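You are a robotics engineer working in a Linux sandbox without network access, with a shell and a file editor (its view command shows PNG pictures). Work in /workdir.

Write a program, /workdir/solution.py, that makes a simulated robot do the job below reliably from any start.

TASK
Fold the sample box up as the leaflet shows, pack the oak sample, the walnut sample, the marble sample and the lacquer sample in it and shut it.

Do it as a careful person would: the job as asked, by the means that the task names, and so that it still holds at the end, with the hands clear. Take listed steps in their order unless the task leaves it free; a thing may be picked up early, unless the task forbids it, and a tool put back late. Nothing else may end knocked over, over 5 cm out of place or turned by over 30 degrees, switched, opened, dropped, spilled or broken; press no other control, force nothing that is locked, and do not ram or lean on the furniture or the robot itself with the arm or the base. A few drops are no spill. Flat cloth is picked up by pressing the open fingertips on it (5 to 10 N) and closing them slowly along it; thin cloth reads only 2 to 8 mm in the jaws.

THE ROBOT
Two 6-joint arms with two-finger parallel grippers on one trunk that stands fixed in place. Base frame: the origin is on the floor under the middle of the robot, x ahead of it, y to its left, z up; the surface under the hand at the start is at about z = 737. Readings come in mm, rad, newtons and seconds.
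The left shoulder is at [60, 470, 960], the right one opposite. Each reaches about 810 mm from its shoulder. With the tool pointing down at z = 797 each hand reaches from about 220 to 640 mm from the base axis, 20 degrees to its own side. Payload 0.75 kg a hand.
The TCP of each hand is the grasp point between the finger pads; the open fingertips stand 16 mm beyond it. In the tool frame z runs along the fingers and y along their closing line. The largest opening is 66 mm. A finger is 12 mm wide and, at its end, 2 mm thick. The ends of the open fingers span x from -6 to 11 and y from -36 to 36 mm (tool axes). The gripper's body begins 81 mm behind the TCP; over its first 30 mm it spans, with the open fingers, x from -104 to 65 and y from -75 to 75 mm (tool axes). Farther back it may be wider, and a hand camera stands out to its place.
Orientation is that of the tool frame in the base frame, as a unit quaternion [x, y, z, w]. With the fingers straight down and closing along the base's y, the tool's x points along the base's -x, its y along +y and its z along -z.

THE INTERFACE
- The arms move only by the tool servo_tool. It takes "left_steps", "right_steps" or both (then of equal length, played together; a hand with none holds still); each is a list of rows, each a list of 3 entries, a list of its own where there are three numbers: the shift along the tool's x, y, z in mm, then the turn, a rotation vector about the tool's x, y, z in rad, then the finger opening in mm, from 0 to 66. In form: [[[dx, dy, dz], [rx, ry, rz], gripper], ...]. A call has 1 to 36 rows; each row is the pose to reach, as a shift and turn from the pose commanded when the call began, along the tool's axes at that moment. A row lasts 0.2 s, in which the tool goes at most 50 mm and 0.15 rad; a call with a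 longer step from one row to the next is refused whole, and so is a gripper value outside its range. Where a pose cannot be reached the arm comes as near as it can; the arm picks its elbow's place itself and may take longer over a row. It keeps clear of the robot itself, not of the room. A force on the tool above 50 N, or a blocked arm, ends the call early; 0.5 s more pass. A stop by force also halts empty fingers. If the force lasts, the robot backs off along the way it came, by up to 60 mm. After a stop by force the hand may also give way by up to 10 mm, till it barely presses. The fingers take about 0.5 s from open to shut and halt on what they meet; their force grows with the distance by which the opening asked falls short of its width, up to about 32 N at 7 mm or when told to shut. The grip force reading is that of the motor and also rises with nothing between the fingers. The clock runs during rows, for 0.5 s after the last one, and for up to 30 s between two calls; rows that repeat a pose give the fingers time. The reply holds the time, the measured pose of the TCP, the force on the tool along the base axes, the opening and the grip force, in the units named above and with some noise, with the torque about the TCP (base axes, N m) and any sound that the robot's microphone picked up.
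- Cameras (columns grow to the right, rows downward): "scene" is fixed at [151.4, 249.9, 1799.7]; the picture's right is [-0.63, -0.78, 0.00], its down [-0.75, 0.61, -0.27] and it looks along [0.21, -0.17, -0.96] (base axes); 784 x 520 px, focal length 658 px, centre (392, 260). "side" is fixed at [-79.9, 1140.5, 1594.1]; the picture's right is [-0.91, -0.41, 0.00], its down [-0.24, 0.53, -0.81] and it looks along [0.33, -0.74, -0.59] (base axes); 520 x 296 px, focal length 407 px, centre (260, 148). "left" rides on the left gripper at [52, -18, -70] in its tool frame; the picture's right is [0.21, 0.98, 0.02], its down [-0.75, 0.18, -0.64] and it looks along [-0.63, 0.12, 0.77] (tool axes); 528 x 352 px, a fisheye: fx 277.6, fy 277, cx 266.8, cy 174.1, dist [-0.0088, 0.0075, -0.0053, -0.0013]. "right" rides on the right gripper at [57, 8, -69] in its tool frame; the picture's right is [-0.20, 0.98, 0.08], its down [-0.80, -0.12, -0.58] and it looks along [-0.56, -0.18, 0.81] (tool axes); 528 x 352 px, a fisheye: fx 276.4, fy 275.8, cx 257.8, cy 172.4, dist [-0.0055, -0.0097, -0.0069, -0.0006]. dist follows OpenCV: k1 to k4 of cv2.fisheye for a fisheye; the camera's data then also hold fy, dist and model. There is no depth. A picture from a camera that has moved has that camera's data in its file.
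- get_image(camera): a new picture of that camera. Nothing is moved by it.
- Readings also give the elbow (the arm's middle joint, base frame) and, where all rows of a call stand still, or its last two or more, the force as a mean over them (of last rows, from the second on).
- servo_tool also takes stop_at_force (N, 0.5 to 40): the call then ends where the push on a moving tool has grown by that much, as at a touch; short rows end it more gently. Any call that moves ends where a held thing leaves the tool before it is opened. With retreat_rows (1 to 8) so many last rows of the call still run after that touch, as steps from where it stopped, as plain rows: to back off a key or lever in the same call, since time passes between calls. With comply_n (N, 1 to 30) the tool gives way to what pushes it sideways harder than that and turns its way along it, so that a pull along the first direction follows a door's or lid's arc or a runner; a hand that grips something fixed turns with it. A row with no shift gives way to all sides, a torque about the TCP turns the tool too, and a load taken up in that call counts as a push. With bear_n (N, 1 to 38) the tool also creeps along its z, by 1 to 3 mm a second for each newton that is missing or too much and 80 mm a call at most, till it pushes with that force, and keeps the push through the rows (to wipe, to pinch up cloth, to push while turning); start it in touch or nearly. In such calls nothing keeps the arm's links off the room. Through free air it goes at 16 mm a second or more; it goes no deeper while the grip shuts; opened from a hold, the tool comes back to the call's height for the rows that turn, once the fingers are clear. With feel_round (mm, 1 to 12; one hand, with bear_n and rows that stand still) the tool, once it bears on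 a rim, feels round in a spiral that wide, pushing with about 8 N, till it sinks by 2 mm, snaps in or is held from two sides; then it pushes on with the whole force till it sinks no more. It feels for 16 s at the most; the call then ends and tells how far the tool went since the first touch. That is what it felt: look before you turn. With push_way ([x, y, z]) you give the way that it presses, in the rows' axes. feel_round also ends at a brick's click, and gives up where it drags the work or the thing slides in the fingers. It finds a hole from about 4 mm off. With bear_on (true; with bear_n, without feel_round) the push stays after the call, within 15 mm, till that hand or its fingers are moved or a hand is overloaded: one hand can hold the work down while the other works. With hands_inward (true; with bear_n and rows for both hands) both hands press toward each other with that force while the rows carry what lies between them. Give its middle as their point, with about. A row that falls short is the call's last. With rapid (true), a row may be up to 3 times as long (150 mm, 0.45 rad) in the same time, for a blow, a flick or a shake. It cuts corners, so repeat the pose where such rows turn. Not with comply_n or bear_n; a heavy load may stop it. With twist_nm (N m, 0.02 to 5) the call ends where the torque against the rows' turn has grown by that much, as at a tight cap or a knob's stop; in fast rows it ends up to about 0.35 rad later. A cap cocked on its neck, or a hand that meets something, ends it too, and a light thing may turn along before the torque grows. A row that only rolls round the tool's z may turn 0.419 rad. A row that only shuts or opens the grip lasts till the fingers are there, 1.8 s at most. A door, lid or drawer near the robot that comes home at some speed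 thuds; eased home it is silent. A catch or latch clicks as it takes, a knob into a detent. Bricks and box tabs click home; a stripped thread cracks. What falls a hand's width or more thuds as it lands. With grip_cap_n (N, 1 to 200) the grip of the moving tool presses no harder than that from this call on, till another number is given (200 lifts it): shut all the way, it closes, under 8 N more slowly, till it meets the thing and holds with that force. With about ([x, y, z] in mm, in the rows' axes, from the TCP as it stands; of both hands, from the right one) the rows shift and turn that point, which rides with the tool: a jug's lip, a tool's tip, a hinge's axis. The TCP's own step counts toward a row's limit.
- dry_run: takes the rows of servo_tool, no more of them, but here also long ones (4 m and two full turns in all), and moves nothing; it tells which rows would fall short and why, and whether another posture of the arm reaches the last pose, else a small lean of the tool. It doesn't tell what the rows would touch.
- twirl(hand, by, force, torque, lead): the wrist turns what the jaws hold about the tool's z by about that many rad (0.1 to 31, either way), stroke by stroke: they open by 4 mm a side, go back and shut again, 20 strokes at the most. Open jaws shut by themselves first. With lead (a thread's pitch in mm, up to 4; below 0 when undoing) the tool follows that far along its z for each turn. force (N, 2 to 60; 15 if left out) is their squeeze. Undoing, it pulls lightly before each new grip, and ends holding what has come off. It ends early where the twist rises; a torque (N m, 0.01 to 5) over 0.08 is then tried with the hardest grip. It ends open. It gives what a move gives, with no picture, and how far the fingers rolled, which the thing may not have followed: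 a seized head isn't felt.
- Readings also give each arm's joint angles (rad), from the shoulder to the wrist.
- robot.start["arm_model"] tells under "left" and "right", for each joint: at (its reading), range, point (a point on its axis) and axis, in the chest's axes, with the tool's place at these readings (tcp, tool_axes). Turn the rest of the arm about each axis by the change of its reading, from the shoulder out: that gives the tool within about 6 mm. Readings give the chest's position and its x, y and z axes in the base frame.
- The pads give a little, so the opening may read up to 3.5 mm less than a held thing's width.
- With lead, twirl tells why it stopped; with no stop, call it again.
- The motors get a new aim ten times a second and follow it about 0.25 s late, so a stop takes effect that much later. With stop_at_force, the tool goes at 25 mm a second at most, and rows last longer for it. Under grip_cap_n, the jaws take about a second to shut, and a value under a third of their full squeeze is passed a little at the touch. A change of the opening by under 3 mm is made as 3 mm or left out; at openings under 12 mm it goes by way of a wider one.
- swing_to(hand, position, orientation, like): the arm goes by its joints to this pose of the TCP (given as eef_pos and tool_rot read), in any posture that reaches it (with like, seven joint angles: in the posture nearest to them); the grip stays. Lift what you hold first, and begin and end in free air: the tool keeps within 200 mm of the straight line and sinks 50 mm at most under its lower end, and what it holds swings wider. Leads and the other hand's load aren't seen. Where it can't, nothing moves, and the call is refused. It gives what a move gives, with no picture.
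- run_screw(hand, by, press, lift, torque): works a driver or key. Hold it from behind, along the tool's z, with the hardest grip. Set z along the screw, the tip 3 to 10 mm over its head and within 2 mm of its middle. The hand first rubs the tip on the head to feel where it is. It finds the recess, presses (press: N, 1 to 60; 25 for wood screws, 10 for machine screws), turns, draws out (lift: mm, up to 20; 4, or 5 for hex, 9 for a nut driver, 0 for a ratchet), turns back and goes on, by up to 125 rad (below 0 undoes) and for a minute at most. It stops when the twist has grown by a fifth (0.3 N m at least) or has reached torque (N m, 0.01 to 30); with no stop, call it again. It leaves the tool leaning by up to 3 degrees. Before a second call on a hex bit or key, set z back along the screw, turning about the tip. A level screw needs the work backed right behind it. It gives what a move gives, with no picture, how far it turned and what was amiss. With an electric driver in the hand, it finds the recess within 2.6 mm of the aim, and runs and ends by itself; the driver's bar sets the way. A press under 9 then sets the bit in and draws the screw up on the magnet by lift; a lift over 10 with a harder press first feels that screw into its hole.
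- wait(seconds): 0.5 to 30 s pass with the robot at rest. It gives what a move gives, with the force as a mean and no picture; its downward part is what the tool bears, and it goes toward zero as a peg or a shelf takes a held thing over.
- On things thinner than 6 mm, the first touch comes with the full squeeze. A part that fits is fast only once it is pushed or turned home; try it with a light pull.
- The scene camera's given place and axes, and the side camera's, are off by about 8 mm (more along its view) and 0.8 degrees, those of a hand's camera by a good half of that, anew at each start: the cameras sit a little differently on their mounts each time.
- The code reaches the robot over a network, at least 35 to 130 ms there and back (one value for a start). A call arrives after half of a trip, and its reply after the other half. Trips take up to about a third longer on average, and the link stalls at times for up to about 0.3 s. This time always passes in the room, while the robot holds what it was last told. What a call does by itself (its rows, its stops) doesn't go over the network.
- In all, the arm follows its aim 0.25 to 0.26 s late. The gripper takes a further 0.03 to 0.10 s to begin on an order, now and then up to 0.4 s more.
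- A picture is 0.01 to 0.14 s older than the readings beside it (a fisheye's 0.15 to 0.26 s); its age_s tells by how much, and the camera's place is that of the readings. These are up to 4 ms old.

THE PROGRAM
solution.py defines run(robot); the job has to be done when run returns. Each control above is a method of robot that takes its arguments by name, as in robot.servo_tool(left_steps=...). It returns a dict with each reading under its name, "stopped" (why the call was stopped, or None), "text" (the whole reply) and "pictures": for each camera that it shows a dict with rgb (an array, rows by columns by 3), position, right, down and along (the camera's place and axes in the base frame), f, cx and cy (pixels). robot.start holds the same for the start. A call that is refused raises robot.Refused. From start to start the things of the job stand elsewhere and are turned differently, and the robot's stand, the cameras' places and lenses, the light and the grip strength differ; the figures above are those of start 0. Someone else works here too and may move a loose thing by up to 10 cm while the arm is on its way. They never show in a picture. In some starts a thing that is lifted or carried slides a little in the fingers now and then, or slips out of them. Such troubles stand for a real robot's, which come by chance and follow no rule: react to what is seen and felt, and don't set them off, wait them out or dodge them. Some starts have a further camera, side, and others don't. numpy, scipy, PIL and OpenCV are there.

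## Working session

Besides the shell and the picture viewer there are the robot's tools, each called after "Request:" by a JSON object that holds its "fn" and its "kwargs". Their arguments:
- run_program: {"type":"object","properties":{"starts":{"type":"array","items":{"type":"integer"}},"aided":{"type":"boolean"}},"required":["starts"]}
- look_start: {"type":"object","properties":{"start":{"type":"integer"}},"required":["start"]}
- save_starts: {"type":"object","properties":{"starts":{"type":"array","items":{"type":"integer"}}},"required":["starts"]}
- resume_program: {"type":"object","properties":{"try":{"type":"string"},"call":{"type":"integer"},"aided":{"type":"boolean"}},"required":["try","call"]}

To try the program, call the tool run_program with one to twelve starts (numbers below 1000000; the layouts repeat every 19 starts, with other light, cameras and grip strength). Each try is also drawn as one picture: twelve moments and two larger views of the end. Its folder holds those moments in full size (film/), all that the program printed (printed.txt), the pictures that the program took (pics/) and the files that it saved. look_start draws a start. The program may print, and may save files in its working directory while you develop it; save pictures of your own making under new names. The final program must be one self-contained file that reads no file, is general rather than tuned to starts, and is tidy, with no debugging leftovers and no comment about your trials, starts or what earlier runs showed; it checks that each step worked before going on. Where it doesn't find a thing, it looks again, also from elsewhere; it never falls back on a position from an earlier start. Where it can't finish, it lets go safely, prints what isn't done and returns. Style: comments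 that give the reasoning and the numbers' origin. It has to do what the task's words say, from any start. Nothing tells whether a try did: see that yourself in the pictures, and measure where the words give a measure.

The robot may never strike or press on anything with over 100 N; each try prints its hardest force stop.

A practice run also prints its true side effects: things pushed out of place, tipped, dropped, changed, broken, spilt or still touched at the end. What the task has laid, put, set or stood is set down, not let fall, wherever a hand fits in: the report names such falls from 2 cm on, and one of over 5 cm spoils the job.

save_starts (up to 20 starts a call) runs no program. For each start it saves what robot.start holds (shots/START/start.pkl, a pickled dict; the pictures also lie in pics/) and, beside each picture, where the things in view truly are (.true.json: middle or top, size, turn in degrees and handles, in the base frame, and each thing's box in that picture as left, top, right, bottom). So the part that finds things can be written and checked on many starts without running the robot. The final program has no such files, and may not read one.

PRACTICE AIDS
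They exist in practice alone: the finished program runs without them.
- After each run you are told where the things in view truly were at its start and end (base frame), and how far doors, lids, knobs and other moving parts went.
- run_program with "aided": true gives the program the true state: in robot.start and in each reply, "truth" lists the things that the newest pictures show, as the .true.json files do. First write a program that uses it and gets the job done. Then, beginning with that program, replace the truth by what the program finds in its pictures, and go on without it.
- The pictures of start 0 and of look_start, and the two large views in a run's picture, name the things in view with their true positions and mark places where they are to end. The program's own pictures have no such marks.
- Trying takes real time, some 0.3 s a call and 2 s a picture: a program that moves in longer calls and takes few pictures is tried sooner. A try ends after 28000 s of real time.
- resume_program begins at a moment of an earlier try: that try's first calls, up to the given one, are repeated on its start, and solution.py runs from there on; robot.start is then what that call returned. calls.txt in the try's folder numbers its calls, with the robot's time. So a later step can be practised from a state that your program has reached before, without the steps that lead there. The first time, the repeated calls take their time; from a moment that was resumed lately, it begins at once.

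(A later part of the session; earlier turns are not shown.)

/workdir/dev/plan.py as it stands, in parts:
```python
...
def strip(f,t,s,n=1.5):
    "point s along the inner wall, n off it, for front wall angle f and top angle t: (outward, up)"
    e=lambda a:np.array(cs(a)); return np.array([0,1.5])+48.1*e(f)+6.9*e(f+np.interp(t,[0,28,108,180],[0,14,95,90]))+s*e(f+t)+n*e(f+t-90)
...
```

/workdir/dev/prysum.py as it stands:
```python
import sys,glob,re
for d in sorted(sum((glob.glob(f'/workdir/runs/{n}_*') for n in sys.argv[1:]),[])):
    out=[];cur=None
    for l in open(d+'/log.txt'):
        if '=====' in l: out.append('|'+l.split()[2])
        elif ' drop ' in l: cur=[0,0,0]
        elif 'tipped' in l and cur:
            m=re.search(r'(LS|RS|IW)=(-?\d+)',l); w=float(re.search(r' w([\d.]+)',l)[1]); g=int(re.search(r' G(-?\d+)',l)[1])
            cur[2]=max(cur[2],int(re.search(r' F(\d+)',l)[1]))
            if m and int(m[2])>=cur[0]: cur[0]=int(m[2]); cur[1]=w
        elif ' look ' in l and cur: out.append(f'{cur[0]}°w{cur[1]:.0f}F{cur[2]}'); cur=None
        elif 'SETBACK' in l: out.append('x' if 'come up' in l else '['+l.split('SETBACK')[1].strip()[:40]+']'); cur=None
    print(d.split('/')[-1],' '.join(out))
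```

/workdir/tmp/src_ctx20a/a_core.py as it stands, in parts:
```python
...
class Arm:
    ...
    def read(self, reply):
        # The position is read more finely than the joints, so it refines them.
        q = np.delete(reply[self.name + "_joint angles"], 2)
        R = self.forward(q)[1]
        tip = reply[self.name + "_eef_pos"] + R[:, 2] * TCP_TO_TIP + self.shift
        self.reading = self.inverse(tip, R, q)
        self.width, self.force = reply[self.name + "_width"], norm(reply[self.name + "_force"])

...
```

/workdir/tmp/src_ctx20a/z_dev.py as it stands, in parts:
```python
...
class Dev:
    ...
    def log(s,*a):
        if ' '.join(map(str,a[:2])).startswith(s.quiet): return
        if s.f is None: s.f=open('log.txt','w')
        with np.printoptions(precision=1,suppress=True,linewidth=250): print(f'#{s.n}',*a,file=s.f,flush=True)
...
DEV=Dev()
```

```bash
cd /workdir && cat > tmp/p9.py <<'E'
DEV.last=9
def _gu(e):
    DEV.setbacks+=3*('tabs' in str(e))+0.3
    return DEV.setbacks>=8
DEV.give_up=_gu
E
python3 dev/mk.py tmp/p9.py; cat src/c_table.py
```

```text
2757 lines


# ---------------------------------------------------------------- table and samples

def well_exposed(views):
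    return [view for view in views if not view.dazzled] or views


def merged(views, grid, heights):
    """Map of 1 where things lie at all of the heights, -1 for bare table, 0 for unseen."""
    total = weights = 1e-9
    for view in views:
        places = [view.project(grid.at_height(z)) for z in heights]
        seen = np.all([sample_at(view.hidden, uv, 1) == 0 for uv in places], axis=0)
        # A near camera shows more detail.
        weight = seen * (view.focal[0] / norm(grid.at_height(heights[0]) - view.p)) ** 4
        total = total + weight * np.min([sample_at(view.thing, uv) for uv in places], axis=0)
        weights = weights + weight
    return np.float32(total / weights * (weights > 1e-6))


def distance_map(mask):
    return WORK_AREA.cell * ndimage.distance_transform_edt(mask == 0)


def beside_card(blank):
    """Map of the distance from the blank."""
    return distance_map(filled(WORK_AREA.uv(blank.rim()[0]), WORK_AREA.shape))


def within_card(blank):
    """Map of the distance from the edge of the panels that lie flat, measured inward."""
    flat = np.array([blank.height(panel) < 6 for panel in PANELS])[RIM_OWNER, None]
    return distance_map(1 - filled(WORK_AREA.uv(np.where(flat, blank.rim()[0], blank.place)), WORK_AREA.shape))


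def largest_part(mask):
    labels, count = ndimage.label(mask)
    return labels == 1 + np.argmax(np.bincount(labels.ravel(), minlength=2)[1:]) if count else mask


def stand_balls(stand, table_z):
    """Balls over the stand's footprint and along its rim.

    It rises by 265 mm over 193 mm from its foot, the longest edge that faces the robot.
    """
    spots, cells = WORK_AREA.xy[stand], np.argwhere(stand)
    depths = [spots @ cos_sin(bearing(spots.mean(axis=0)) + turn) for turn in range(-60, 61, 2)]
    depth = max((depth - depth.min() for depth in depths), key=lambda depth: (depth < 15).sum())
    on_rim = ~ndimage.binary_erosion(stand)[stand] & (cells % 3 == 0).any(axis=1)
    chosen = ((cells % 4 == 0).all(axis=1) | on_rim) & (depth < 193) & (spots[:, 0] < 760)
    return vec(*[(*spot, table_z + z, 14) for spot, top in zip(spots[chosen], 1.4 * depth[chosen])
                 for z in np.arange(top - 6, -7, -60)[:2]]).reshape(-1, 4)


class Table:
    """Where the table's top is, and what stands on it besides the blank and the samples."""

    def __init__(self, views, blank):
        grid = WORK_AREA
        self.z = blank.place[2]
        things = merged(well_exposed(views), grid, [self.z])
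        covered = ndimage.binary_dilation(filled(grid.uv(blank.rim()[0]), grid.shape))
        bare = ndimage.binary_opening(things < -0.3, iterations=2)
        bare &= largest_part(bare | ndimage.binary_dilation(covered, iterations=2))
        top = np.zeros(grid.shape, np.uint8)
        cv2.fillConvexPoly(top, cv2.convexHull(np.argwhere(bare | covered)[:, ::-1].astype(np.int32)), 1)
        # Distance from the table's edge, negative beyond it.
        self.inside = distance_map(1 - top) - distance_map(top)
        # Whatever is wider than two samples is the leaflet's stand.
        stand = ndimage.binary_closing(things > 0.3, iterations=1) & (top > 0) & ~covered
        stand &= ndimage.binary_dilation(ndimage.binary_erosion(stand, iterations=10),
                                         np.ones((3, 3)), iterations=14)
        stand = ndimage.binary_fill_holes(stand)
        stand[-1, -1] = True  # so that distances exist even without a stand
        self.from_stand = distance_map(stand)
        self.obstacles = stand_balls(stand, self.z)

    def bare(self, blank):
        """Points of the top that neither the blank nor the stand cover."""
        covered = filled(WORK_AREA.uv(blank.rim()[0]), WORK_AREA.shape)
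        return WORK_AREA.at_height(self.z)[(self.inside > 5) & (self.from_stand > 10) & (covered == 0)][None]

    @staticmethod
    def read(distances, points):
        cells = np.round(WORK_AREA.uv(points)[..., ::-1]).astype(int)
        cells = np.clip(cells, 0, np.subtract(WORK_AREA.shape, 1))
        return distances[cells[..., 0], cells[..., 1]]


# `yaw` is the bearing of a sample's short sides, along which the jaws close on it.
Sample = namedtuple("Sample", "p yaw size colour score")
SAMPLE_SIZE = vec(47, 60, 18)
SAMPLE_AREA = Grid((150, -540), (780, 700), 3)
# Red and blue against green, and lightness against the table, as logarithms; these
# are means over pictures in various light. The order is the one of the task.
SAMPLE_COLOURS = {"oak": vec(0.13, -0.32, 0.3), "walnut": vec(0.25, -0.26, -0.3),
                  "marble": vec(0, -0.03, 0.52), "lacquer": vec(-0.27, -0.16, 0.03)}


def sample_points(sample, offsets):
    """Points given along a sample's short side, its long side and up from its foot."""
    return sample.p + np.asarray(offsets, float) @ rot_z(sample.yaw).T


def sample_balls(samples):
    middles = [sample_points(sample, list(product((-13, 13), (-20, 0, 20), [5]))) for sample in samples]
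    return np.vstack([NO_BALLS] + [np.column_stack([points, np.full(6, 16)]) for points in middles])


def spot_blocks(views, grid, z, match):
    """Blocks of a sample's size, the best matches first.

    `match(yaw, outside)` scores every cell of the grid as a block's middle; `outside`
    tells how far the cells around a block lie beyond its long and its short sides.
    """
    offsets = Grid((-48, -48), (49, 49), grid.cell).xy
    shapes = list(product((0.94, 1, 1.06, 1.12), range(0, 180, 4)))
    scores = [match(yaw, abs(offsets @ rot_z(yaw)[:2, :2]) - SAMPLE_SIZE[:2] * scale / 2) for scale, yaw in shapes]
    score, shape, found = np.max(scores, axis=0), np.argmax(scores, axis=0), []
    while score.max() > 0.55:
        cell = np.unravel_index(score.argmax(), score.shape)
        scale, yaw = shapes[shape[cell]]
        sample = Sample(vec(*grid.xy[cell], z), yaw, SAMPLE_SIZE * scale, None, score.max())
        top = sample_points(sample, Grid((-16, -22), (17, 23), 4).at_height(SAMPLE_SIZE[2]))
        colours = np.vstack([view.seen_at(view.colour, top) for view in views])
        if len(colours):
            found.append(sample._replace(colour=np.median(colours, axis=0)))
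        score[norm(grid.xy - sample.p[:2]) < 44] = 0
    return found


def spot_samples(views, table, blank, grid):
    """The samples that lie on the bare table."""
    views = well_exposed(views)
    things = merged(views, grid, [table.z + 2, table.z + SAMPLE_SIZE[2] - 2])
    elsewhere = ((table.read(table.inside, grid.xy) < -8) | (table.read(table.from_stand, grid.xy) == 0)
                 | (filled(grid.uv(blank.rim()[0]), grid.shape) > 0))
    things[elsewhere] = -0.2

    def match(yaw, outside):
        block = np.interp(outside.max(axis=2), [-2, 1], [1, 0])
        ring = np.interp(outside.max(axis=2), [0, 2, 6, 8], [0, 1, 1, 0])
        return cv2.filter2D(things, -1, 0.65 * block / block.sum() - 0.35 * ring / ring.sum())

    return spot_blocks(views, grid, table.z, match)


def spot_on_card(view, blank, grid):
    """The samples that lie on flat card. Oak has the card's colour, so they are told by their outlines."""
    z = blank.place[2] + CARD
    uv = view.project(grid.at_height(z + SAMPLE_SIZE[2]))
    # Walnut is as dark as shaded card and differs from it only in tint, which is faint and grainy.
    colour = sample_at(view.colour, uv)
    colour[..., :2] = 3 * cv2.GaussianBlur(colour[..., :2], (0, 0), 0.8)
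    dx, dy = np.gradient(colour, grid.cell, axis=(0, 1))
    # Edges as complex numbers: their angle is twice the direction, their size up to 1.
    edges = ((dx + 1j * dy) ** 2).sum(axis=2) / ((dx ** 2 + dy ** 2).sum(axis=2) + 0.02 ** 2)
    hidden = sample_at(view.hidden, uv, 1) > 0

    def match(yaw, outside):
        along = (edges * np.exp(-2j * np.radians(yaw))).real
        sides = np.maximum(1.5 - abs(outside), 0) * (outside[..., ::-1] < 0)
        return np.min([cv2.filter2D(np.where(hidden, 0.4, along * sign), -1, sides[..., k] / sides[..., k].sum())
                       for k, sign in enumerate((1, -1))], axis=0)

    return [sample for sample in spot_blocks([view], grid, z, match) if Table.read(within_card(blank), sample.p) > 15]


def name_samples(found, names):
    """Give each name to the block whose colour fits it, all names taken together."""
    unlike = vec(*[[norm((sample.colour - SAMPLE_COLOURS[name]) * [1, 1, 0.5]) + 0.5 * (1 - sample.score)
                    for sample in found] for name in names]).reshape(len(names), len(found))
    return {names[i]: found[j] for i, j in zip(*linear_sum_assignment(unlike)) if unlike[i, j] < 0.45}
```

Request:
{"fn": "run_program", "kwargs": {"starts": [5002,5021,5040,5059], "aided": true}}

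```text
start 5002: the program ran to its end; ended at 1651 s after 790 calls; force stops 1, the hardest at 50 N; side effects: none; picture: runs/158_start5002/film.png
truly, at the start (base frame, mm): sample box middle [304.0, 249.0, 746.0], turned 48.0 degrees; oak sample middle [579.0, 3.0, 753.0], turned 156.0 degrees; sample box inside top [303.0, 250.0, 748.0], turned 48.0 degrees; walnut sample middle [547.0, -100.0, 753.0], turned -81.0 degrees; marble sample middle [604.0, 117.0, 753.0], turned -145.0 degrees; lacquer sample middle [442.0, -23.0, 753.0], turned 88.0 degrees; sample box front wall middle [387.0, 176.0, 746.0], turned to -0.0 degrees (shut 90.0, open 0.0); sample box wall top middle [407.0, 157.0, 746.0], turned to -0.0 degrees (shut 90.0, open 0.0); sample box inner wall middle [427.0, 140.0, 746.0], turned to 0.0 degrees (shut 90.0, open 0.0); sample box right front ear middle [465.0, 261.0, 746.0], turned to -0.0 degrees (shut 90.0, open 0.0); sample box right side middle [381.0, 336.0, 746.0], turned to 0.0 degrees (shut 90.0, open 0.0); sample box left front ear middle [311.0, 88.0, 746.0], turned to -0.0 degrees (shut 90.0, open 0.0); sample box left side middle [227.0, 163.0, 746.0], turned to 0.0 degrees (shut 90.0, open 0.0); sample box back wall middle [221.0, 323.0, 746.0], turned to -0.0 degrees (shut 90.0, open 0.0); sample box right back ear middle [298.0, 409.0, 746.0], turned to 0.0 degrees (shut 90.0, open 0.0); sample box left back ear middle [145.0, 236.0, 746.0], turned to 0.0 degrees (shut 90.0, open 0.0)
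truly, at the end (base frame, mm): sample box middle [413.0, -15.0, 746.0], turned 11.0 degrees; oak sample middle [626.0, -56.0, 753.0], turned 143.0 degrees; sample box inside top [413.0, -13.0, 748.0], turned 11.0 degrees; walnut sample middle [565.0, -228.0, 753.0], turned -65.0 degrees; marble sample middle [603.0, 179.0, 753.0], turned -119.0 degrees; lacquer sample middle [611.0, -149.0, 753.0], turned 120.0 degrees; sample box lid flap middle [350.0, 296.0, 746.0], turned to 0.0 degrees (shut 90.0, open 0.0); leaflet middle [492.0, 554.0, 877.0], turned -49.0 degrees; sample box lid middle [370.0, 197.0, 746.0], turned to 0.0 degrees (shut 90.0, open 0.0); sample box left lid wing middle [266.0, 179.0, 746.0], turned to 0.1 degrees (shut 90.0, open 0.0); sample box right lid wing middle [473.0, 221.0, 746.0], turned to 0.1 degrees (shut 90.0, open 0.0); sample box left front ear middle [368.0, -109.0, 770.0], turned to 89.6 degrees (shut 90.0, open 0.0); sample box wall top middle [429.0, -97.0, 794.0], turned to 92.5 degrees (shut 90.0, open 0.0); sample box front wall middle [430.0, -100.0, 770.0], turned to 89.4 degrees (shut 90.0, open 0.0); sample box back wall middle [391.0, 94.0, 746.0], turned to -0.0 degrees (shut 90.0, open 0.0); sample box inner wall middle [429.0, -93.0, 770.0], turned to 86.6 degrees (shut 90.0, open 0.0)
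truly, parts that move: sample box front wall turns from 90 (shut) to 0 (open) degrees: -0 at the start, -0.1 to 93.3 on the way, 89.4 at the end; sample box wall top turns from 90 (shut) to 0 (open) degrees: -0 at the start, -0 to 97.4 on the way, 92.5 at the end; sample box inner wall turns from 90 (shut) to 0 (open) degrees: 0 at the start, -0.3 to 106.6 on the way, 86.6 at the end; sample box right front ear turns from 90 (shut) to 0 (open) degrees: -0 at the start, -2.2 to 142.8 on the way, 89.6 at the end; sample box right side turns from 90 (shut) to 0 (open) degrees: 0 at the start, 0 to 135.2 on the way, 89.7 at the end; sample box left front ear turns from 90 (shut) to 0 (open) degrees: -0 at the start, -3.5 to 141.9 on the way, 89.6 at the end; sample box left side turns from 90 (shut) to 0 (open) degrees: 0 at the start, 0 to 136.2 on the way, 89.7 at the end; sample box back wall turns from 90 (shut) to 0 (open) degrees: -0 at the start, -0.7 to 4.7 on the way, -0 at the end

start 5021: the program ran to its end; ended at 1533 s after 697 calls; force stops 0; side effects: none; picture: runs/158_start5021/film.png
truly, at the start (base frame, mm): sample box middle [304.0, 249.0, 746.0], turned 48.0 degrees; oak sample middle [579.0, 3.0, 753.0], turned 156.0 degrees; sample box inside top [303.0, 250.0, 748.0], turned 48.0 degrees; walnut sample middle [547.0, -100.0, 753.0], turned -81.0 degrees; marble sample middle [604.0, 117.0, 753.0], turned -145.0 degrees; lacquer sample middle [442.0, -23.0, 753.0], turned 88.0 degrees; sample box front wall middle [387.0, 176.0, 746.0], turned to -0.0 degrees (shut 90.0, open 0.0); sample box wall top middle [407.0, 157.0, 746.0], turned to -0.0 degrees (shut 90.0, open 0.0); sample box inner wall middle [427.0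, 140.0, 746.0], turned to 0.0 degrees (shut 90.0, open 0.0); sample box right front ear middle [465.0, 261.0, 746.0], turned to -0.0 degrees (shut 90.0, open 0.0); sample box right side middle [381.0, 336.0, 746.0], turned to 0.0 degrees (shut 90.0, open 0.0); sample box left front ear middle [311.0, 88.0, 746.0], turned to -0.0 degrees (shut 90.0, open 0.0); sample box left side middle [227.0, 163.0, 746.0], turned to 0.0 degrees (shut 90.0, open 0.0); sample box back wall middle [221.0, 323.0, 746.0], turned to -0.0 degrees (shut 90.0, open 0.0); sample box right back ear middle [298.0, 409.0, 746.0], turned to 0.0 degrees (shut 90.0, open 0.0); sample box left back ear middle [145.0, 236.0, 746.0], turned to 0.0 degrees (shut 90.0, open 0.0)
truly, at the end (base frame, mm): sample box middle [415.0, -13.0, 746.0], turned 9.0 degrees; oak sample middle [632.0, -53.0, 753.0], turned 146.0 degrees; sample box inside top [414.0, -12.0, 748.0], turned 9.0 degrees; walnut sample middle [560.0, -233.0, 753.0], turned -66.0 degrees; marble sample middle [579.0, 241.0, 753.0], turned -115.0 degrees; lacquer sample middle [613.0, -149.0, 753.0], turned 120.0 degrees; sample box lid flap middle [365.0, 300.0, 746.0], turned to 0.0 degrees (shut 90.0, open 0.0); sample box left lid wing middle [276.0, 187.0, 746.0], turned to 0.0 degrees (shut 90.0, open 0.0); leaflet middle [497.0, 555.0, 877.0], turned -48.0 degrees; sample box lid middle [381.0, 200.0, 746.0], turned to 0.0 degrees (shut 90.0, open 0.0); sample box right lid wing middle [484.0, 220.0, 746.0], turned to 0.0 degrees (shut 90.0, open 0.0); sample box left front ear middle [366.0, -105.0, 770.0], turned to 89.6 degrees (shut 90.0, open 0.0); sample box wall top middle [428.0, -96.0, 794.0], turned to 93.4 degrees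 (shut 90.0, open 0.0); sample box front wall middle [428.0, -99.0, 770.0], turned to 89.4 degrees (shut 90.0, open 0.0); sample box back wall middle [397.0, 96.0, 746.0], turned to -0.0 degrees (shut 90.0, open 0.0); sample box inner wall middle [427.0, -92.0, 770.0], turned to 85.8 degrees (shut 90.0, open 0.0)
truly, parts that move: sample box front wall turns from 90 (shut) to 0 (open) degrees: -0 at the start, -0.1 to 93.3 on the way, 89.4 at the end; sample box wall top turns from 90 (shut) to 0 (open) degrees: -0 at the start, -0.1 to 96.3 on the way, 93.4 at the end; sample box inner wall turns from 90 (shut) to 0 (open) degrees: 0 at the start, -0.3 to 109 on the way, 85.8 at the end; sample box right front ear turns from 90 (shut) to 0 (open) degrees: -0 at the start, -2.3 to 151 on the way, 89.6 at the end; sample box right side turns from 90 (shut) to 0 (open) degrees: 0 at the start, 0 to 133.4 on the way, 89.8 at the end; sample box left front ear turns from 90 (shut) to 0 (open) degrees: -0 at the start, -1.2 to 144.7 on the way, 89.6 at the end; sample box left side turns from 90 (shut) to 0 (open) degrees: 0 at the start, 0 to 134.8 on the way, 89.8 at the end; sample box back wall turns from 90 (shut) to 0 (open) degrees: -0 at the start, -2.7 to 0.3 on the way, -0 at the end

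start 5040: the program ran to its end; ended at 1482 s after 703 calls; force stops 0; side effects: none; picture: runs/158_start5040/film.png
truly, at the start (base frame, mm): sample box middle [304.0, 249.0, 746.0], turned 48.0 degrees; oak sample middle [579.0, 3.0, 753.0], turned 156.0 degrees; sample box inside top [303.0, 250.0, 748.0], turned 48.0 degrees; walnut sample middle [547.0, -100.0, 753.0], turned -81.0 degrees; marble sample middle [604.0, 117.0, 753.0], turned -145.0 degrees; lacquer sample middle [442.0, -23.0, 753.0], turned 88.0 degrees; sample box left front ear middle [311.0, 88.0, 746.0], turned to -0.0 degrees (shut 90.0, open 0.0); sample box front wall middle [387.0, 176.0, 746.0], turned to -0.0 degrees (shut 90.0, open 0.0); sample box left side middle [227.0, 163.0, 746.0], turned to 0.0 degrees (shut 90.0, open 0.0); sample box wall top middle [407.0, 157.0, 746.0], turned to -0.0 degrees (shut 90.0, open 0.0); sample box inner wall middle [427.0, 140.0, 746.0], turned to 0.0 degrees (shut 90.0, open 0.0); sample box back wall middle [221.0, 323.0, 746.0], turned to -0.0 degrees (shut 90.0, open 0.0); sample box right side middle [381.0, 336.0, 746.0], turned to 0.0 degrees (shut 90.0, open 0.0); sample box right front ear middle [465.0, 261.0, 746.0], turned to -0.0 degrees (shut 90.0, open 0.0); sample box left back ear middle [145.0, 236.0, 746.0], turned to 0.0 degrees (shut 90.0, open 0.0); sample box right back ear middle [298.0, 409.0, 746.0], turned to 0.0 degrees (shut 90.0, open 0.0)
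truly, at the end (base frame, mm): sample box middle [400.0, -24.0, 746.0], turned 6.0 degrees; oak sample middle [621.0, -53.0, 753.0], turned 133.0 degrees; sample box inside top [400.0, -23.0, 748.0], turned 6.0 degrees; walnut sample middle [562.0, -230.0, 753.0], turned -65.0 degrees; marble sample middle [601.0, 181.0, 753.0], turned -120.0 degrees; lacquer sample middle [615.0, -149.0, 753.0], turned 120.0 degrees; sample box lid flap middle [367.0, 291.0, 746.0], turned to 0.3 degrees (shut 90.0, open 0.0); leaflet middle [492.0, 554.0, 877.0], turned -49.0 degrees; sample box left lid wing middle [272.0, 183.0, 746.0], turned to 0.2 degrees (shut 90.0, open 0.0); sample box lid middle [377.0, 191.0, 746.0], turned to 0.0 degrees (shut 90.0, open 0.0); sample box left front ear middle [347.0, -114.0, 770.0], turned to 89.6 degrees (shut 90.0, open 0.0); sample box right lid wing middle [482.0, 205.0, 746.0], turned to 0.2 degrees (shut 90.0, open 0.0); sample box wall top middle [409.0, -107.0, 794.0], turned to 92.2 degrees (shut 90.0, open 0.0); sample box front wall middle [410.0, -111.0, 770.0], turned to 89.4 degrees (shut 90.0, open 0.0); sample box inner wall middle [409.0, -103.0, 770.0], turned to 87.0 degrees (shut 90.0, open 0.0); sample box back wall middle [389.0, 86.0, 746.0], turned to -0.1 degrees (shut 90.0, open 0.0)
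truly, parts that move: sample box left front ear turns from 90 (shut) to 0 (open) degrees: -0 at the start, -1.9 to 142.6 on the way, 89.6 at the end; sample box front wall turns from 90 (shut) to 0 (open) degrees: -0 at the start, -0.1 to 92.4 on the way, 89.4 at the end; sample box left side turns from 90 (shut) to 0 (open) degrees: 0 at the start, 0 to 135.2 on the way, 89.7 at the end; sample box wall top turns from 90 (shut) to 0 (open) degrees: -0 at the start, -0.1 to 94 on the way, 92.2 at the end; sample box inner wall turns from 90 (shut) to 0 (open) degrees: 0 at the start, -0.3 to 123.8 on the way, 87 at the end; sample box back wall turns from 90 (shut) to 0 (open) degrees: -0 at the start, -1.7 to 2.7 on the way, -0.1 at the end; sample box right side turns from 90 (shut) to 0 (open) degrees: 0 at the start, 0 to 136.4 on the way, 89.7 at the end; sample box right front ear turns from 90 (shut) to 0 (open) degrees: -0 at the start, -4 to 146.9 on the way, 89.6 at the end

start 5059: the program ran to its end; ended at 1395 s after 653 calls; force stops 0; side effects: none; picture: runs/158_start5059/film.png
truly, at the start (base frame, mm): sample box middle [304.0, 249.0, 746.0], turned 48.0 degrees; oak sample middle [579.0, 3.0, 753.0], turned 156.0 degrees; sample box inside top [303.0, 250.0, 748.0], turned 48.0 degrees; walnut sample middle [547.0, -100.0, 753.0], turned -81.0 degrees; marble sample middle [604.0, 117.0, 753.0], turned -145.0 degrees; lacquer sample middle [442.0, -24.0, 753.0], turned 88.0 degrees; sample box front wall middle [387.0, 176.0, 746.0], turned to -0.0 degrees (shut 90.0, open 0.0); sample box right side middle [381.0, 336.0, 746.0], turned to 0.0 degrees (shut 90.0, open 0.0); sample box wall top middle [407.0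, 157.0, 746.0], turned to -0.0 degrees (shut 90.0, open 0.0); sample box right front ear middle [465.0, 261.0, 746.0], turned to -0.0 degrees (shut 90.0, open 0.0); sample box back wall middle [221.0, 323.0, 746.0], turned to -0.0 degrees (shut 90.0, open 0.0); sample box left side middle [227.0, 163.0, 746.0], turned to 0.0 degrees (shut 90.0, open 0.0); sample box inner wall middle [427.0, 140.0, 746.0], turned to 0.0 degrees (shut 90.0, open 0.0); sample box right back ear middle [298.0, 409.0, 746.0], turned to 0.0 degrees (shut 90.0, open 0.0); sample box left front ear middle [311.0, 88.0, 746.0], turned to -0.0 degrees (shut 90.0, open 0.0); sample box left back ear middle [145.0, 236.0, 746.0], turned to 0.0 degrees (shut 90.0, open 0.0)
truly, at the end (base frame, mm): sample box middle [405.0, -11.0, 746.0], turned 10.0 degrees; oak sample middle [572.0, -83.0, 753.0], turned 129.0 degrees; sample box inside top [405.0, -9.0, 748.0], turned 10.0 degrees; walnut sample middle [563.0, -229.0, 753.0], turned -65.0 degrees; marble sample middle [601.0, 179.0, 753.0], turned -120.0 degrees; lacquer sample middle [613.0, -150.0, 753.0], turned 120.0 degrees; sample box lid flap middle [348.0, 301.0, 746.0], turned to 0.0 degrees (shut 90.0, open 0.0); leaflet middle [492.0, 554.0, 877.0], turned -49.0 degrees; sample box lid middle [366.0, 202.0, 746.0], turned to 0.0 degrees (shut 90.0, open 0.0); sample box left lid wing middle [262.0, 186.0, 746.0], turned to 0.0 degrees (shut 90.0, open 0.0); sample box right lid wing middle [470.0, 224.0, 746.0], turned to 0.0 degrees (shut 90.0, open 0.0); sample box left front ear middle [358.0, -104.0, 770.0], turned to 89.6 degrees (shut 90.0, open 0.0); sample box wall top middle [420.0, -93.0, 794.0], turned to 92.3 degrees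 (shut 90.0, open 0.0); sample box back wall middle [385.0, 98.0, 746.0], turned to -0.0 degrees (shut 90.0, open 0.0); sample box front wall middle [420.0, -96.0, 770.0], turned to 89.4 degrees (shut 90.0, open 0.0); sample box inner wall middle [419.0, -89.0, 770.0], turned to 86.8 degrees (shut 90.0, open 0.0)
truly, parts that move: sample box front wall turns from 90 (shut) to 0 (open) degrees: -0 at the start, -0.1 to 91.5 on the way, 89.4 at the end; sample box right side turns from 90 (shut) to 0 (open) degrees: 0 at the start, 0 to 134.6 on the way, 89.7 at the end; sample box wall top turns from 90 (shut) to 0 (open) degrees: -0 at the start, -0 to 93.9 on the way, 92.3 at the end; sample box right front ear turns from 90 (shut) to 0 (open) degrees: -0 at the start, -1.4 to 149.5 on the way, 89.6 at the end; sample box back wall turns from 90 (shut) to 0 (open) degrees: -0 at the start, -1.9 to 0.2 on the way, -0 at the end; sample box left side turns from 90 (shut) to 0 (open) degrees: 0 at the start, -0.1 to 135.4 on the way, 89.7 at the end; sample box inner wall turns from 90 (shut) to 0 (open) degrees: 0 at the start, -0.4 to 124.2 on the way, 86.8 at the end; sample box right back ear turns from 90 (shut) to 0 (open) degrees: 0 at the start, -0.8 to 156.9 on the way, 93.8 at the end
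```

```bash
cd /workdir; for s in 5002 5021 5040 5059; do echo "#### $s"; sed -n '/===== 9/,$p' runs/158_start$s/log.txt | grep -v "tipped\|curl\|plan " | cut -c1-170; done; python3 dev/prysum.py 158 | cut -c1-400
```

```text
#### 5002
#697 ===== 9 fold and lock the front wall t=1464
#704   drop 2.8 lag -2,-1,0 push 0,0,-21 w65.3 F28 err -1,-1,0,0 
#718   look 0.99 [410. -10.] 12 err -1,0,0,0 WT=8 IW=7(est 16)
#719 held fold the front wall (35, -10, -1) 25 ((0, 40, 2), 0, 0, -1, 66.0) 24 25 False
#730   look 0.93 [410. -10.] 12 err -1,0,0,0 WT=8(est 5) IW=7(est 16)
#736   up lag 1,-2,1 push 0,0,0 w61.9 F10 err -3,-1,0,-1 FW=88 WT=22 IW=15 RFE=90 LFE=90
#756   pinch lag -2,2,-1 push 0,0,-3 w19.7 F8 err -6,7,0,-1 tilt3 WT=84 IW=80
#757   unjam lag -4,0,-5 push 0,0,-3 w8.5 F14 err -3,8,-3,0 tilt12 WT=74 IW=107
#758   unjam lag -5,-1,-6 push 0,0,-3 w8.2 F14 err -2,4,0,0 tilt1 BW=0
#759 !! dry_run left hand would fall short: row 12, 13, 14 (row 12: the arm would meet the other arm; short by 35.0 mm and 0.087 rad; another posture of the arm reaches t
#760 !! dry_run left hand would fall short: row 16 (row 16: the arm would meet the other arm; short by 12.0 mm and 0.035 rad; another posture of the arm reaches the last 
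#761 !! dry_run left hand would fall short: row 18, 19, 20, 21 (row 18: the arm would meet the other arm; short by 17.0 mm and 0.052 rad; another posture of the arm reach
#769   thumb (20, 42, 1) lag 1,1,2 push 0,0,0 w0.0 F13 err -2,1,0,0 tilt1 
#771 !! servo_tool heard: click, click
#773   thumb lag 1,1,-1 push 0,0,-46 w0.0 F38 err -2,1,1,0 tilt1 WT=82 IW=99
#774   rock 14 L34 lag -1,5,-5 push 0,0,-10 w12.6 F9 err -2,2,0,0 WT=94 IW=87
#775   thumb lag 0,2,-3 push 0,0,-46 w0.0 F36 err -2,2,0,1 
#778 !! dry_run left hand would fall short: row 1, 2, 3, 4, 5, 6, 7, 8, 9, 10, 11, 12, 13, 14 (row 1: the arm would meet the other arm; short by 8.0 mm and 0.017 rad; ano
#779 !! dry_run left hand would fall short: row 3, 4, 5, 6, 7, 8, 9, 10, 11, 12, 13, 14, 15, 16, 17, 18 (row 3: the arm would meet the other arm; short by 4.0 mm and 0.01
#789   look 0.94 [412. -15.] 11 err -1,0,0,0 
#789 ===== 10 raise the back wall t=1646
#### 5021
#593 ===== 9 fold and lock the front wall t=1264
#601   drop 7.5 lag -1,0,0 push 0,0,-21 w65.5 F23 err -4,-3,0,0 
#615   look 1.00 [412.  -7.] 10 err -1,1,0,0 WT=7 IW=8(est 14)
#616 held fold the front wall (35, -10, -1) 26 ((0, 40, 2), 0, 0, -1, 66.0) 22 26 False
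#627   look 0.99 [413.  -7.] 10 err 1,2,0,0 IW=8(est 14)
#631   up lag 2,-3,1 push 0,0,0 w61.6 F10 err -3,1,0,-1 FW=89 WT=19 IW=18 LFE=90
#643 !! servo_tool stopped in row 3 (right hand): the held thing left the tool; the commanded pose is now the measured one
#646 !! servo_tool stopped in row 1 (right hand): the held thing left the tool; the commanded pose is now the measured one
#649 !! servo_tool stopped in row 1 (right hand): the held thing left the tool; the commanded pose is now the measured one
#654   pinch lag 0,4,2 push 0,0,-4 w18.7 F15 err -2,4,0,0 
#655   unjam lag 0,0,3 push 0,0,-3 w15.2 F12 err 0,10,0,-1 tilt5 WT=81 IW=85 BW=-3
#656   unjam lag 2,-2,2 push 0,0,-3 w15.6 F16 err -3,8,0,-1 BW=0
#658 !! dry_run left hand would fall short: row 12, 13, 14 (row 12: the arm would meet the other arm; short by 35.0 mm and 0.087 rad; another posture of the arm reaches t
#659 !! dry_run left hand would fall short: row 16, 17 (row 16: the arm would meet the other arm; short by 18.0 mm and 0.052 rad; another posture of the arm reaches the l
#660 !! dry_run left hand would fall short: row 18, 19, 20, 21 (row 18: the arm would meet the other arm; short by 21.0 mm and 0.052 rad; another posture of the arm reach
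#667   thumb (20, 42, 1) lag 1,-2,1 push 0,0,0 w0.0 F15 err -3,1,0,-1 WT=78 IW=89
#671   thumb lag 1,-2,-1 push 0,0,-46 w0.0 F37 err -3,1,0,-1 
#672   rock 14 L42 lag 0,5,0 push 0,0,-10 w19.5 F14 err -3,1,0,-1 
#673   thumb lag 2,-2,0 push 0,0,-46 w0.0 F43 err -3,1,0,-1 WT=75 IW=95
#674   rock 18 L43 lag -1,6,-1 push 0,0,-10 w20.3 F16 err -3,1,0,0 FW=91 WT=72 IW=98
#675   thumb lag 2,-1,0 push 0,0,-46 w0.0 F42 err -3,1,0,0 WT=70 IW=102
#676   rock 18 L43 lag -1,4,-3 push 0,0,-10 w18.3 F14 err -3,2,0,0 IW=105
#677   thumb lag 2,-1,0 push 0,0,-46 w0.0 F42 err -3,2,0,0 IW=109
#678 !! servo_tool heard: click, click
#678   rock 22 L33 lag -1,2,-6 push 0,0,-10 w17.9 F16 err -3,2,0,0 WT=94 IW=87
#679   thumb lag 1,0,-3 push 0,0,-46 w0.0 F35 err -3,2,0,0 
#680   rock 18 L35 lag -2,0,-8 push 0,0,-10 w15.6 F13 err -4,2,0,0 
#681   thumb lag 1,0,-3 push 0,0,-46 w0.0 F36 err -4,2,0,0 
#684 !! dry_run left hand would fall short: row 1, 2, 3, 4, 5, 6, 7, 8, 9, 10, 11, 12, 13, 14 (row 1: the arm would meet the other arm; short by 3.0 mm and 0.0 rad; anoth
#685 !! dry_run left hand would fall short: row 4, 5, 6, 7, 8, 9, 10, 11, 12, 13, 14, 15, 16, 17, 18 (row 4: the arm would meet the other arm; short by 51.0 mm and 0.14 r
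#696   look 0.92 [413. -12.] 9 err -2,1,0,0 WT=93(est 89) IW=86(est 90)
#696 ===== 10 raise the back wall t=1528
#### 5040
#547 ===== 9 fold and lock the front wall t=1159
#548 !! servo_tool head pan, tilt: [-0.005, 0.798]
#549 !! servo_tool head pan, tilt: [-0.005, 0.798]
#550 !! servo_tool head pan, tilt: [-0.005, 0.798]
#551 !! servo_tool head pan, tilt: [-0.005, 0.798]
#552 !! servo_tool head pan, tilt: [-0.005, 0.798]
#553 !! servo_tool head pan, tilt: [-0.005, 0.798]
#554 !! servo_tool head pan, tilt: [-0.005, 0.798]
#555 !! servo_tool head pan, tilt: [-0.005, 0.798]
#555   drop 7.7 lag -4,-2,0 push 0,0,-21 w65.0 F28 err -2,-1,0,0 
#556 !! servo_tool head pan, tilt: [-0.005, 0.798]
#557 !! servo_tool head pan, tilt: [-0.005, 0.798]
#558 !! servo_tool head pan, tilt: [-0.005, 0.798]
#559 !! servo_tool head pan, tilt: [-0.005, 0.798]
#560 !! servo_tool head pan, tilt: [-0.005, 0.798]
#561 !! servo_tool head pan, tilt: [-0.005, 0.798]
#562 !! servo_tool head pan, tilt: [-0.005, 0.798]
#563 !! wait head pan, tilt: [-0.005, 0.798]
#564 !! servo_tool head pan, tilt: [-0.005, 0.798]
#565 !! servo_tool head pan, tilt: [-0.005, 0.798]
#566 !! servo_tool head pan, tilt: [-0.005, 0.798]
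#568 !! servo_tool head pan, tilt: [-0.005, 0.798]
#569   look 0.96 [408.  -8.] 8 err -1,2,0,0 WT=4 IW=12
#570 !! servo_tool head pan, tilt: [-0.005, 0.798]
#570 held fold the front wall (48, -10, -1) 26 ((0, 40, 2), 0, 0, -1, 66.0) 23 26 False
#571 !! servo_tool head pan, tilt: [-0.005, 0.798]
#572 !! servo_tool head pan, tilt: [-0.005, 0.798]
#573 !! servo_tool head pan, tilt: [-0.005, 0.798]
#575 !! servo_tool head pan, tilt: [-0.005, 0.798]
#578 !! servo_tool head pan, tilt: [-0.005, 0.798]
#579   look 0.94 [408.  -8.] 8 err 0,2,0,0 
#580 !! servo_tool head pan, tilt: [-0.005, 0.798]
#581 !! servo_tool head pan, tilt: [-0.005, 0.798]
#582 !! servo_tool head pan, tilt: [-0.005, 0.798]
#583 !! servo_tool head pan, tilt: [-0.005, 0.798]
#583   up lag 3,-3,2 push 0,0,0 w61.6 F11 err -3,1,0,-1 FW=88 WT=15 IW=26 LFE=89
#584 !! servo_tool head pan, tilt: [-0.005, 0.798]
#585 !! servo_tool head pan, tilt: [-0.005, 0.798]
#586 !! servo_tool head pan, tilt: [-0.005, 0.798]
#587 !! servo_tool head pan, tilt: [-0.005, 0.798]
#588 !! servo_tool head pan, tilt: [-0.005, 0.798]
#589 !! servo_tool head pan, tilt: [-0.005, 0.798]
#590 !! servo_tool head pan, tilt: [-0.005, 0.798]
#591 !! servo_tool head pan, tilt: [-0.005, 0.798]
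#592 !! servo_tool head pan, tilt: [-0.005, 0.798]
#593 !! servo_tool head pan, tilt: [-0.005, 0.798]
#594 !! servo_tool head pan, tilt: [-0.005, 0.798]
#595 !! servo_tool head pan, tilt: [-0.005, 0.798]
#595 !! servo_tool stopped in row 3 (right hand): the held thing left the tool; the commanded pose is now the measured one
#596 !! servo_tool head pan, tilt: [-0.005, 0.798]
#597 !! servo_tool head pan, tilt: [-0.005, 0.798]
#598 !! servo_tool head pan, tilt: [-0.005, 0.798]
#599 !! servo_tool head pan, tilt: [-0.005, 0.798]
#599 !! servo_tool stopped in row 1 (right hand): the held thing left the tool; the commanded pose is now the measured one
#600 !! servo_tool head pan, tilt: [-0.005, 0.798]
#601 !! servo_tool head pan, tilt: [-0.005, 0.798]
#602 !! servo_tool head pan, tilt: [-0.005, 0.798]
#603 !! servo_tool head pan, tilt: [-0.005, 0.798]
#604 !! servo_tool head pan, tilt: [-0.005, 0.798]
#605 !! servo_tool head pan, tilt: [-0.005, 0.798]
#605   pinch lag 2,2,3 push 0,0,-6 w8.4 F10 err -1,2,0,-1 WT=57
#606 !! swing_to head pan, tilt: [-0.005, 0.798]
#607 !! dry_run left hand would fall short: row 12, 13 (row 12: the arm would meet the other arm; short by 37.0 mm and 0.105 rad; another posture of the arm reaches the l
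#608 !! dry_run left hand would fall short: row 15 (row 15: the arm would meet the other arm; short by 3.0 mm and 0.0 rad; another posture of the arm reaches the last pos
#609 !! dry_run left hand would fall short: row 17, 18, 19, 20, 21 (row 17: the arm would meet the other arm; short by 8.0 mm and 0.017 rad; another posture of the arm re
#611 !! servo_tool left hand out of reach, approached as far as the arm can: row 31 (row 31: the arm would meet the other arm; short by 16.0 mm and 0.0 rad)
#611 !! servo_tool head pan, tilt: [-0.005, 0.798]
#611 SETBACK the left arm was stopped: out of reach
#612 !! swing_to head pan, tilt: [-0.005, 0.798]
#613 !! dry_run left hand would fall short: row 1, 2, 3, 4 (row 1: the arm would meet the other arm; short by 49.0 mm and 0.14 rad; another posture of the arm reaches the
#617 !! servo_tool head pan, tilt: [-0.005, 0.798]
#618 !! servo_tool head pan, tilt: [-0.005, 0.798]
#619 !! servo_tool head pan, tilt: [-0.005, 0.798]
#620 !! servo_tool head pan, tilt: [-0.005, 0.798]
#621 !! swing_to head pan, tilt: [-0.005, 0.798]
#622 !! servo_tool head pan, tilt: [-0.005, 0.798]
#623 !! servo_tool head pan, tilt: [-0.005, 0.798]
#625 !! servo_tool head pan, tilt: [-0.005, 0.798]
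#627 !! servo_tool head pan, tilt: [-0.005, 0.798]
#629 !! servo_tool head pan, tilt: [-0.005, 0.798]
#630   look 0.98 [402. -50.] 8 err -1,2,0,0 FW=52 WT=33 IW=71(est 76) RS=82 LS=81 RFE=88 LFE=85
#630 goal [400.  -19.  745.2] 8
#631 !! servo_tool head pan, tilt: [-0.005, 0.798]
#632 !! servo_tool head pan, tilt: [-0.005, 0.798]
#633 !! servo_tool head pan, tilt: [-0.005, 0.798]
#634 !! servo_tool head pan, tilt: [-0.005, 0.798]
#635 !! servo_tool head pan, tilt: [-0.005, 0.798]
#635   pushed by haul lag 0,0,-1 push 0,0,0 w1.9 F6 err -4,-28,0,0 
#636 !! servo_tool head pan, tilt: [-0.005, 0.798]
#637 !! servo_tool head pan, tilt: [-0.005, 0.798]
#638 !! servo_tool head pan, tilt: [-0.005, 0.798]
#640 !! servo_tool head pan, tilt: [-0.005, 0.798]
#641   look 0.98 [400. -21.] 8 err -2,2,0,0 WT=33(est 29) IW=70(est 75)
#641 held fold the front wall (35, 0, -1) 30 ((0, 40, 2), 0, 15, -1, 66.0) 15 25 False
#642 !! servo_tool head pan, tilt: [-0.005, 0.798]
#643 !! servo_tool head pan, tilt: [-0.005, 0.798]
#644 !! servo_tool head pan, tilt: [-0.005, 0.798]
#645 !! servo_tool head pan, tilt: [-0.005, 0.798]
#647 !! servo_tool head pan, tilt: [-0.005, 0.798]
#648   look 0.94 [400. -20.] 8 err -2,2,0,0 WT=33(est 29) IW=70(est 75)
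#649 !! servo_tool head pan, tilt: [-0.005, 0.798]
#650 !! servo_tool head pan, tilt: [-0.005, 0.798]
#651 !! servo_tool head pan, tilt: [-0.005, 0.798]
#652 !! servo_tool head pan, tilt: [-0.005, 0.798]
#652   up lag -1,-2,-3 push 0,0,0 w65.7 F7 err -2,2,0,0 FW=66
#653 !! servo_tool head pan, tilt: [-0.005, 0.798]
#654 !! servo_tool head pan, tilt: [-0.005, 0.798]
#655 !! servo_tool head pan, tilt: [-0.005, 0.798]
#656 !! servo_tool head pan, tilt: [-0.005, 0.798]
#657 !! servo_tool head pan, tilt: [-0.005, 0.798]
#658 !! servo_tool head pan, tilt: [-0.005, 0.798]
#659 !! servo_tool head pan, tilt: [-0.005, 0.798]
#659 !! servo_tool stopped in row 1 (right hand): the held thing left the tool; the commanded pose is now the measured one
#660 !! servo_tool head pan, tilt: [-0.005, 0.798]
#661 !! servo_tool head pan, tilt: [-0.005, 0.798]
#662 !! servo_tool head pan, tilt: [-0.005, 0.798]
#663 !! swing_to head pan, tilt: [-0.005, 0.798]
#664 !! servo_tool head pan, tilt: [-0.005, 0.798]
#665 !! servo_tool head pan, tilt: [-0.005, 0.798]
#665 !! servo_tool stopped in row 3 (right hand): the held thing left the tool; the commanded pose is now the measured one
#666 !! servo_tool head pan, tilt: [-0.005, 0.798]
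#667 !! servo_tool head pan, tilt: [-0.005, 0.798]
#668 !! servo_tool head pan, tilt: [-0.005, 0.798]
#669 !! servo_tool head pan, tilt: [-0.005, 0.798]
#670 !! servo_tool head pan, tilt: [-0.005, 0.798]
#671 !! servo_tool head pan, tilt: [-0.005, 0.798]
#672 !! servo_tool head pan, tilt: [-0.005, 0.798]
#673 !! servo_tool head pan, tilt: [-0.005, 0.798]
#674 !! servo_tool head pan, tilt: [-0.005, 0.798]
#674   pinch lag -2,0,-4 push 0,0,-3 w8.4 F14 err 1,3,0,0 
#675 !! swing_to head pan, tilt: [-0.005, 0.798]
#677 !! servo_tool head pan, tilt: [-0.005, 0.798]
#678 !! servo_tool head pan, tilt: [-0.005, 0.798]
#679 !! servo_tool head pan, tilt: [-0.005, 0.798]
#680 !! servo_tool head pan, tilt: [-0.005, 0.798]
#680   thumb (28, 26, 1) lag 0,-2,3 push 0,0,0 w0.0 F10 err 1,1,0,0 
#681 !! servo_tool head pan, tilt: [-0.005, 0.798]
#682 !! servo_tool head pan, tilt: [-0.005, 0.798]
#683 !! servo_tool head pan, tilt: [-0.005, 0.798]
#684 !! servo_tool head pan, tilt: [-0.005, 0.798]
#684   thumb lag -1,-2,3 push 0,0,-43 w0.0 F39 err 1,1,0,1 WT=62 IW=118
#685 !! servo_tool head pan, tilt: [-0.005, 0.798]
#685 !! servo_tool heard: click, click
#685   rock 14 L32 lag 0,5,-2 push 0,0,-10 w13.3 F13 err 1,1,0,1 WT=90 IW=90
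#686 !! wait head pan, tilt: [-0.005, 0.798]
#686   thumb lag -2,2,-1 push 0,0,-43 w0.0 F34 err 1,1,0,1 RS=90 LS=90
#687 !! servo_tool head pan, tilt: [-0.005, 0.798]
#687   rock 18 L34 lag -1,6,-4 push 0,0,-10 w16.0 F11 err 1,2,0,1 WT=94 IW=87
#688 !! wait head pan, tilt: [-0.005, 0.798]
#688   thumb lag -2,2,-2 push 0,0,-43 w0.0 F35 err 1,2,0,2 
#689 !! servo_tool head pan, tilt: [-0.005, 0.798]
#690 !! servo_tool head pan, tilt: [-0.005, 0.798]
#695 tight travel left [5, -6, -9, -1, 0]
#696 !! servo_tool head pan, tilt: [-0.005, 0.798]
#697 !! servo_tool head pan, tilt: [-0.005, 0.798]
#698 !! swing_to head pan, tilt: [-0.005, 0.798]
#699 !! servo_tool head pan, tilt: [-0.005, 0.798]
#701 !! servo_tool head pan, tilt: [-0.005, 0.798]
#702   look 0.87 [399. -24.] 6 err -1,0,0,0 
#702 ===== 10 raise the back wall t=1476
#703 !! servo_tool head pan, tilt: [-0.005, 0.798]
#### 5059
#560 ===== 9 fold and lock the front wall t=1184
#570   drop 7.6 lag -5,-2,0 push 0,0,-21 w64.6 F35 err -1,1,0,0 
#584   look 0.99 [402.  -9.] 10 err 0,1,0,-1 WT=3 IW=16
#585 held fold the front wall (35, 0, -1) 16 ((0, 40, 2), 0, 0, -1, 66.0) 23 16 False
#596   look 0.92 [404.  -9.] 10 err 0,1,0,-1 
#599   up lag 2,-1,2 push 0,0,0 w62.1 F11 err 0,1,0,-1 FW=87 WT=13 IW=32 LFE=89
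#612 !! servo_tool stopped in row 1 (right hand): the held thing left the tool; the commanded pose is now the measured one
#620   pinch lag 1,1,3 push 0,0,-6 w7.9 F14 err -1,3,0,-1 WT=57
#622 !! dry_run left hand would fall short: row 12, 13 (row 12: the arm would meet the other arm; short by 52.0 mm and 0.14 rad; another posture of the arm reaches the la
#624 !! dry_run left hand would fall short: row 17, 18, 19, 20 (row 17: the arm would meet the other arm; short by 16.0 mm and 0.035 rad; another posture of the arm reach
#629   thumb (20, 34, 1) lag 1,-4,5 push 0,0,0 w0.0 F4 err -1,1,0,-1 tilt1 WT=59 IW=121 RS=88 LS=88
#633   thumb lag 0,-3,2 push 0,0,-43 w0.0 F35 err -1,1,0,-1 
#634   rock 14 L30 lag 0,5,-2 push 0,0,-10 w11.9 F17 err -1,1,0,-1 WT=78 IW=102
#635 !! wait heard: click, click
#635   thumb lag 0,-1,1 push 0,0,-43 w0.0 F31 err -1,1,0,-1 
#636   rock 18 L32 lag -1,5,-4 push 0,0,-10 w14.2 F13 err -1,1,0,0 WT=93 IW=88
#637   thumb lag 0,-1,-1 push 0,0,-43 w0.0 F32 err -1,1,0,0 
#640 !! dry_run left hand would fall short: row 2, 3, 4, 5, 6 (row 2: the arm would meet the other arm; short by 50.0 mm and 0.14 rad; another posture of the arm reaches 
#644 tight travel left [-100, -2, -8, -1, 0]
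#652   look 0.91 [403. -10.] 10 err -2,1,0,0 
#652 ===== 10 raise the back wall t=1390
158_start5002 |0 |1 |2 26°w50F40 x [the left arm was stopped: stopped in row] [something is in the left hand's way] 57°w42F40 |3 41°w53F39 x |4 |5 |6 |7 |8 |9 20°w51F31 |10
158_start5021 |0 |1 [the marble sample has moved] |2 46°w49F41 |3 54°w55F39 |4 |5 |6 |7 |8 |9 23°w52F28 |10
158_start5040 |0 |1 |2 38°w52F41 |3 43°w56F39 |4 |5 |6 |7 |8 |9 29°w52F32 [the left arm was stopped: out of reach] |10
158_start5059 |0 |1 |2 48°w50F40 |3 54°w54F43 |4 |5 |6 |7 |8 |9 33°w53F37 |10
```

```bash
cd /workdir && python3 - <<'E'
import glob,re
# statistics on the front lock over recent dev runs
for d in sorted(glob.glob('/workdir/runs/1[2-5][0-9]_*')):
    try: L=open(d+'/log.txt').read()
    except: continue
    m=re.search(r'===== 9 .*?(===== 10|\Z)',L,re.S)
    if not m or ' pinch ' not in m[0]: continue
    out=[]
    for l in m[0].split('\n'):
        if ' pinch ' in l: out.append('P'+re.search(r' w([\d.]+)',l)[1])
        elif 'unjam' in l: out.append('u'+re.search(r' w([\d.]+)',l)[1])
        elif ' rock ' in l: out.append('r'+(('t'+re.search(r'tilt([\d.]+)',l)[1]) if 'tilt' in l else ''))
        elif 'click' in l and 'SETBACK' not in l: out.append('C')
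        elif 'SETBACK' in l and 'come up' not in l: out.append('['+l.split('SETBACK')[1].strip()[:28]+']')
    n=int(re.search(r'start(\d+)',d)[1])
    print(d.split('/')[-1],'L%d'%(n%19),' '.join(out)[:200])
E
```

```text
122_start41 L3 P18.1 r C r r
122_start42 L4 P8.2 [the right arm was stopped: s] P8.0 r C r
122_start44 L6 P8.6 r C [the right arm was stopped: s] [the right arm finds no free ]
122_start45 L7 P29.5 [the front wall's tabs did no] P19.3 r r r r r [the front wall's tabs did no] [the box was not recognised] [the box was not recognised] [the box was not recognised] [the box was not recognised] 
122_start47 L9 P9.4 C r r
122_start48 L10 P9.0 C r r
122_start50 L12 P8.0 C r r
122_start51 L13 P8.4 C r
123_start45 L7 C P8.5 r
124_start45 L7 P18.9 u13.7 u13.0 C r
125_start57 L0 P8.3 C r r
125_start58 L1 P8.4 r C r r
125_start59 L2 P11.3 C r r
125_start62 L5 P8.0 C r C r [the left arm was stopped: ou] P8.4 r r r r r [the front wall's tabs did no] P0.0 [the front wall's tabs did no] P0.0 [the front wall's tabs did no] [the right arm was stopped: s] P0.0 [t
125_start64 L7 P8.1 C r r
125_start65 L8 P8.0 C r r
125_start68 L11 P8.3 C r r
125_start71 L14 P17.6 u10.4 u8.6 C r
125_start72 L15 P8.1 C r r
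125_start74 L17 P1.8 [the front wall's tabs did no] P1.8 [the front wall's tabs did no] P8.3 C r
125_start75 L18 P7.9 C r r
128_start77 L1 P8.1 C r r
128_start79 L3 P8.0 C r r
128_start80 L4 P7.8 r C r r
128_start82 L6 P21.8 u12.3 u8.3 C r
128_start85 L9 P8.4 C r r
128_start86 L10 P8.7 r C r
128_start88 L12 P13.6 u7.9 u7.9 r C r r
128_start89 L13 P8.3 C r
128_start92 L16 P8.3 C r r
129_start81 L5 P18.1 u12.9 u12.6 C r
131_start2000 L5 P8.3 C r
131_start2007 L12 [no hand reaches to fold the ] P8.7 C r
136_start2010 L15 P8.4 C r r
136_start2011 L16 P9.2 C r r
136_start2012 L17 P9.0 C r r
136_start2013 L18 P8.1 C r r
136_start2014 L0 P7.9 C r r
136_start2015 L1 P8.1 C r r
136_start2016 L2 P7.9 C r r
136_start2019 L5 P8.0 C r r
136_start2024 L10 P7.9 C r r
136_start2026 L12 [no hand reaches to fold the ] [no hand reaches to fold the ] P8.4 C rt1
138_start2000 L5 P8.3 C r r
138_start2007 L12 [no hand reaches to fold the ] P17.9 u9.5 u8.4 C rt1
138_start3007 L5 P14.2 u10.8 u8.2 C r r
138_start3012 L10 P8.0 C r r
138_start3014 L12 [no hand reaches to fold the ] P8.3 C rt2 rt1
156_start28 L9 P8.0 r C r
156_start29 L10 P2.1 [the front wall's tabs did no] P2.1 [the front wall's tabs did no] P8.3 C r r
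156_start3007 L5 P10.3 C r r
156_start4005 L15 P6.6 r [the right arm was stopped: s] P8.1 [the right arm was stopped: s] P8.1 C r r
156_start58 L1 P8.4 r C r r
158_start5002 L5 P19.7 u8.5 u8.2 C r
158_start5021 L5 P18.7 u15.2 u15.6 r r r C r r
158_start5040 L5 P8.4 [the left arm was stopped: ou] P8.4 C r r
158_start5059 L5 P7.9 r C r
```

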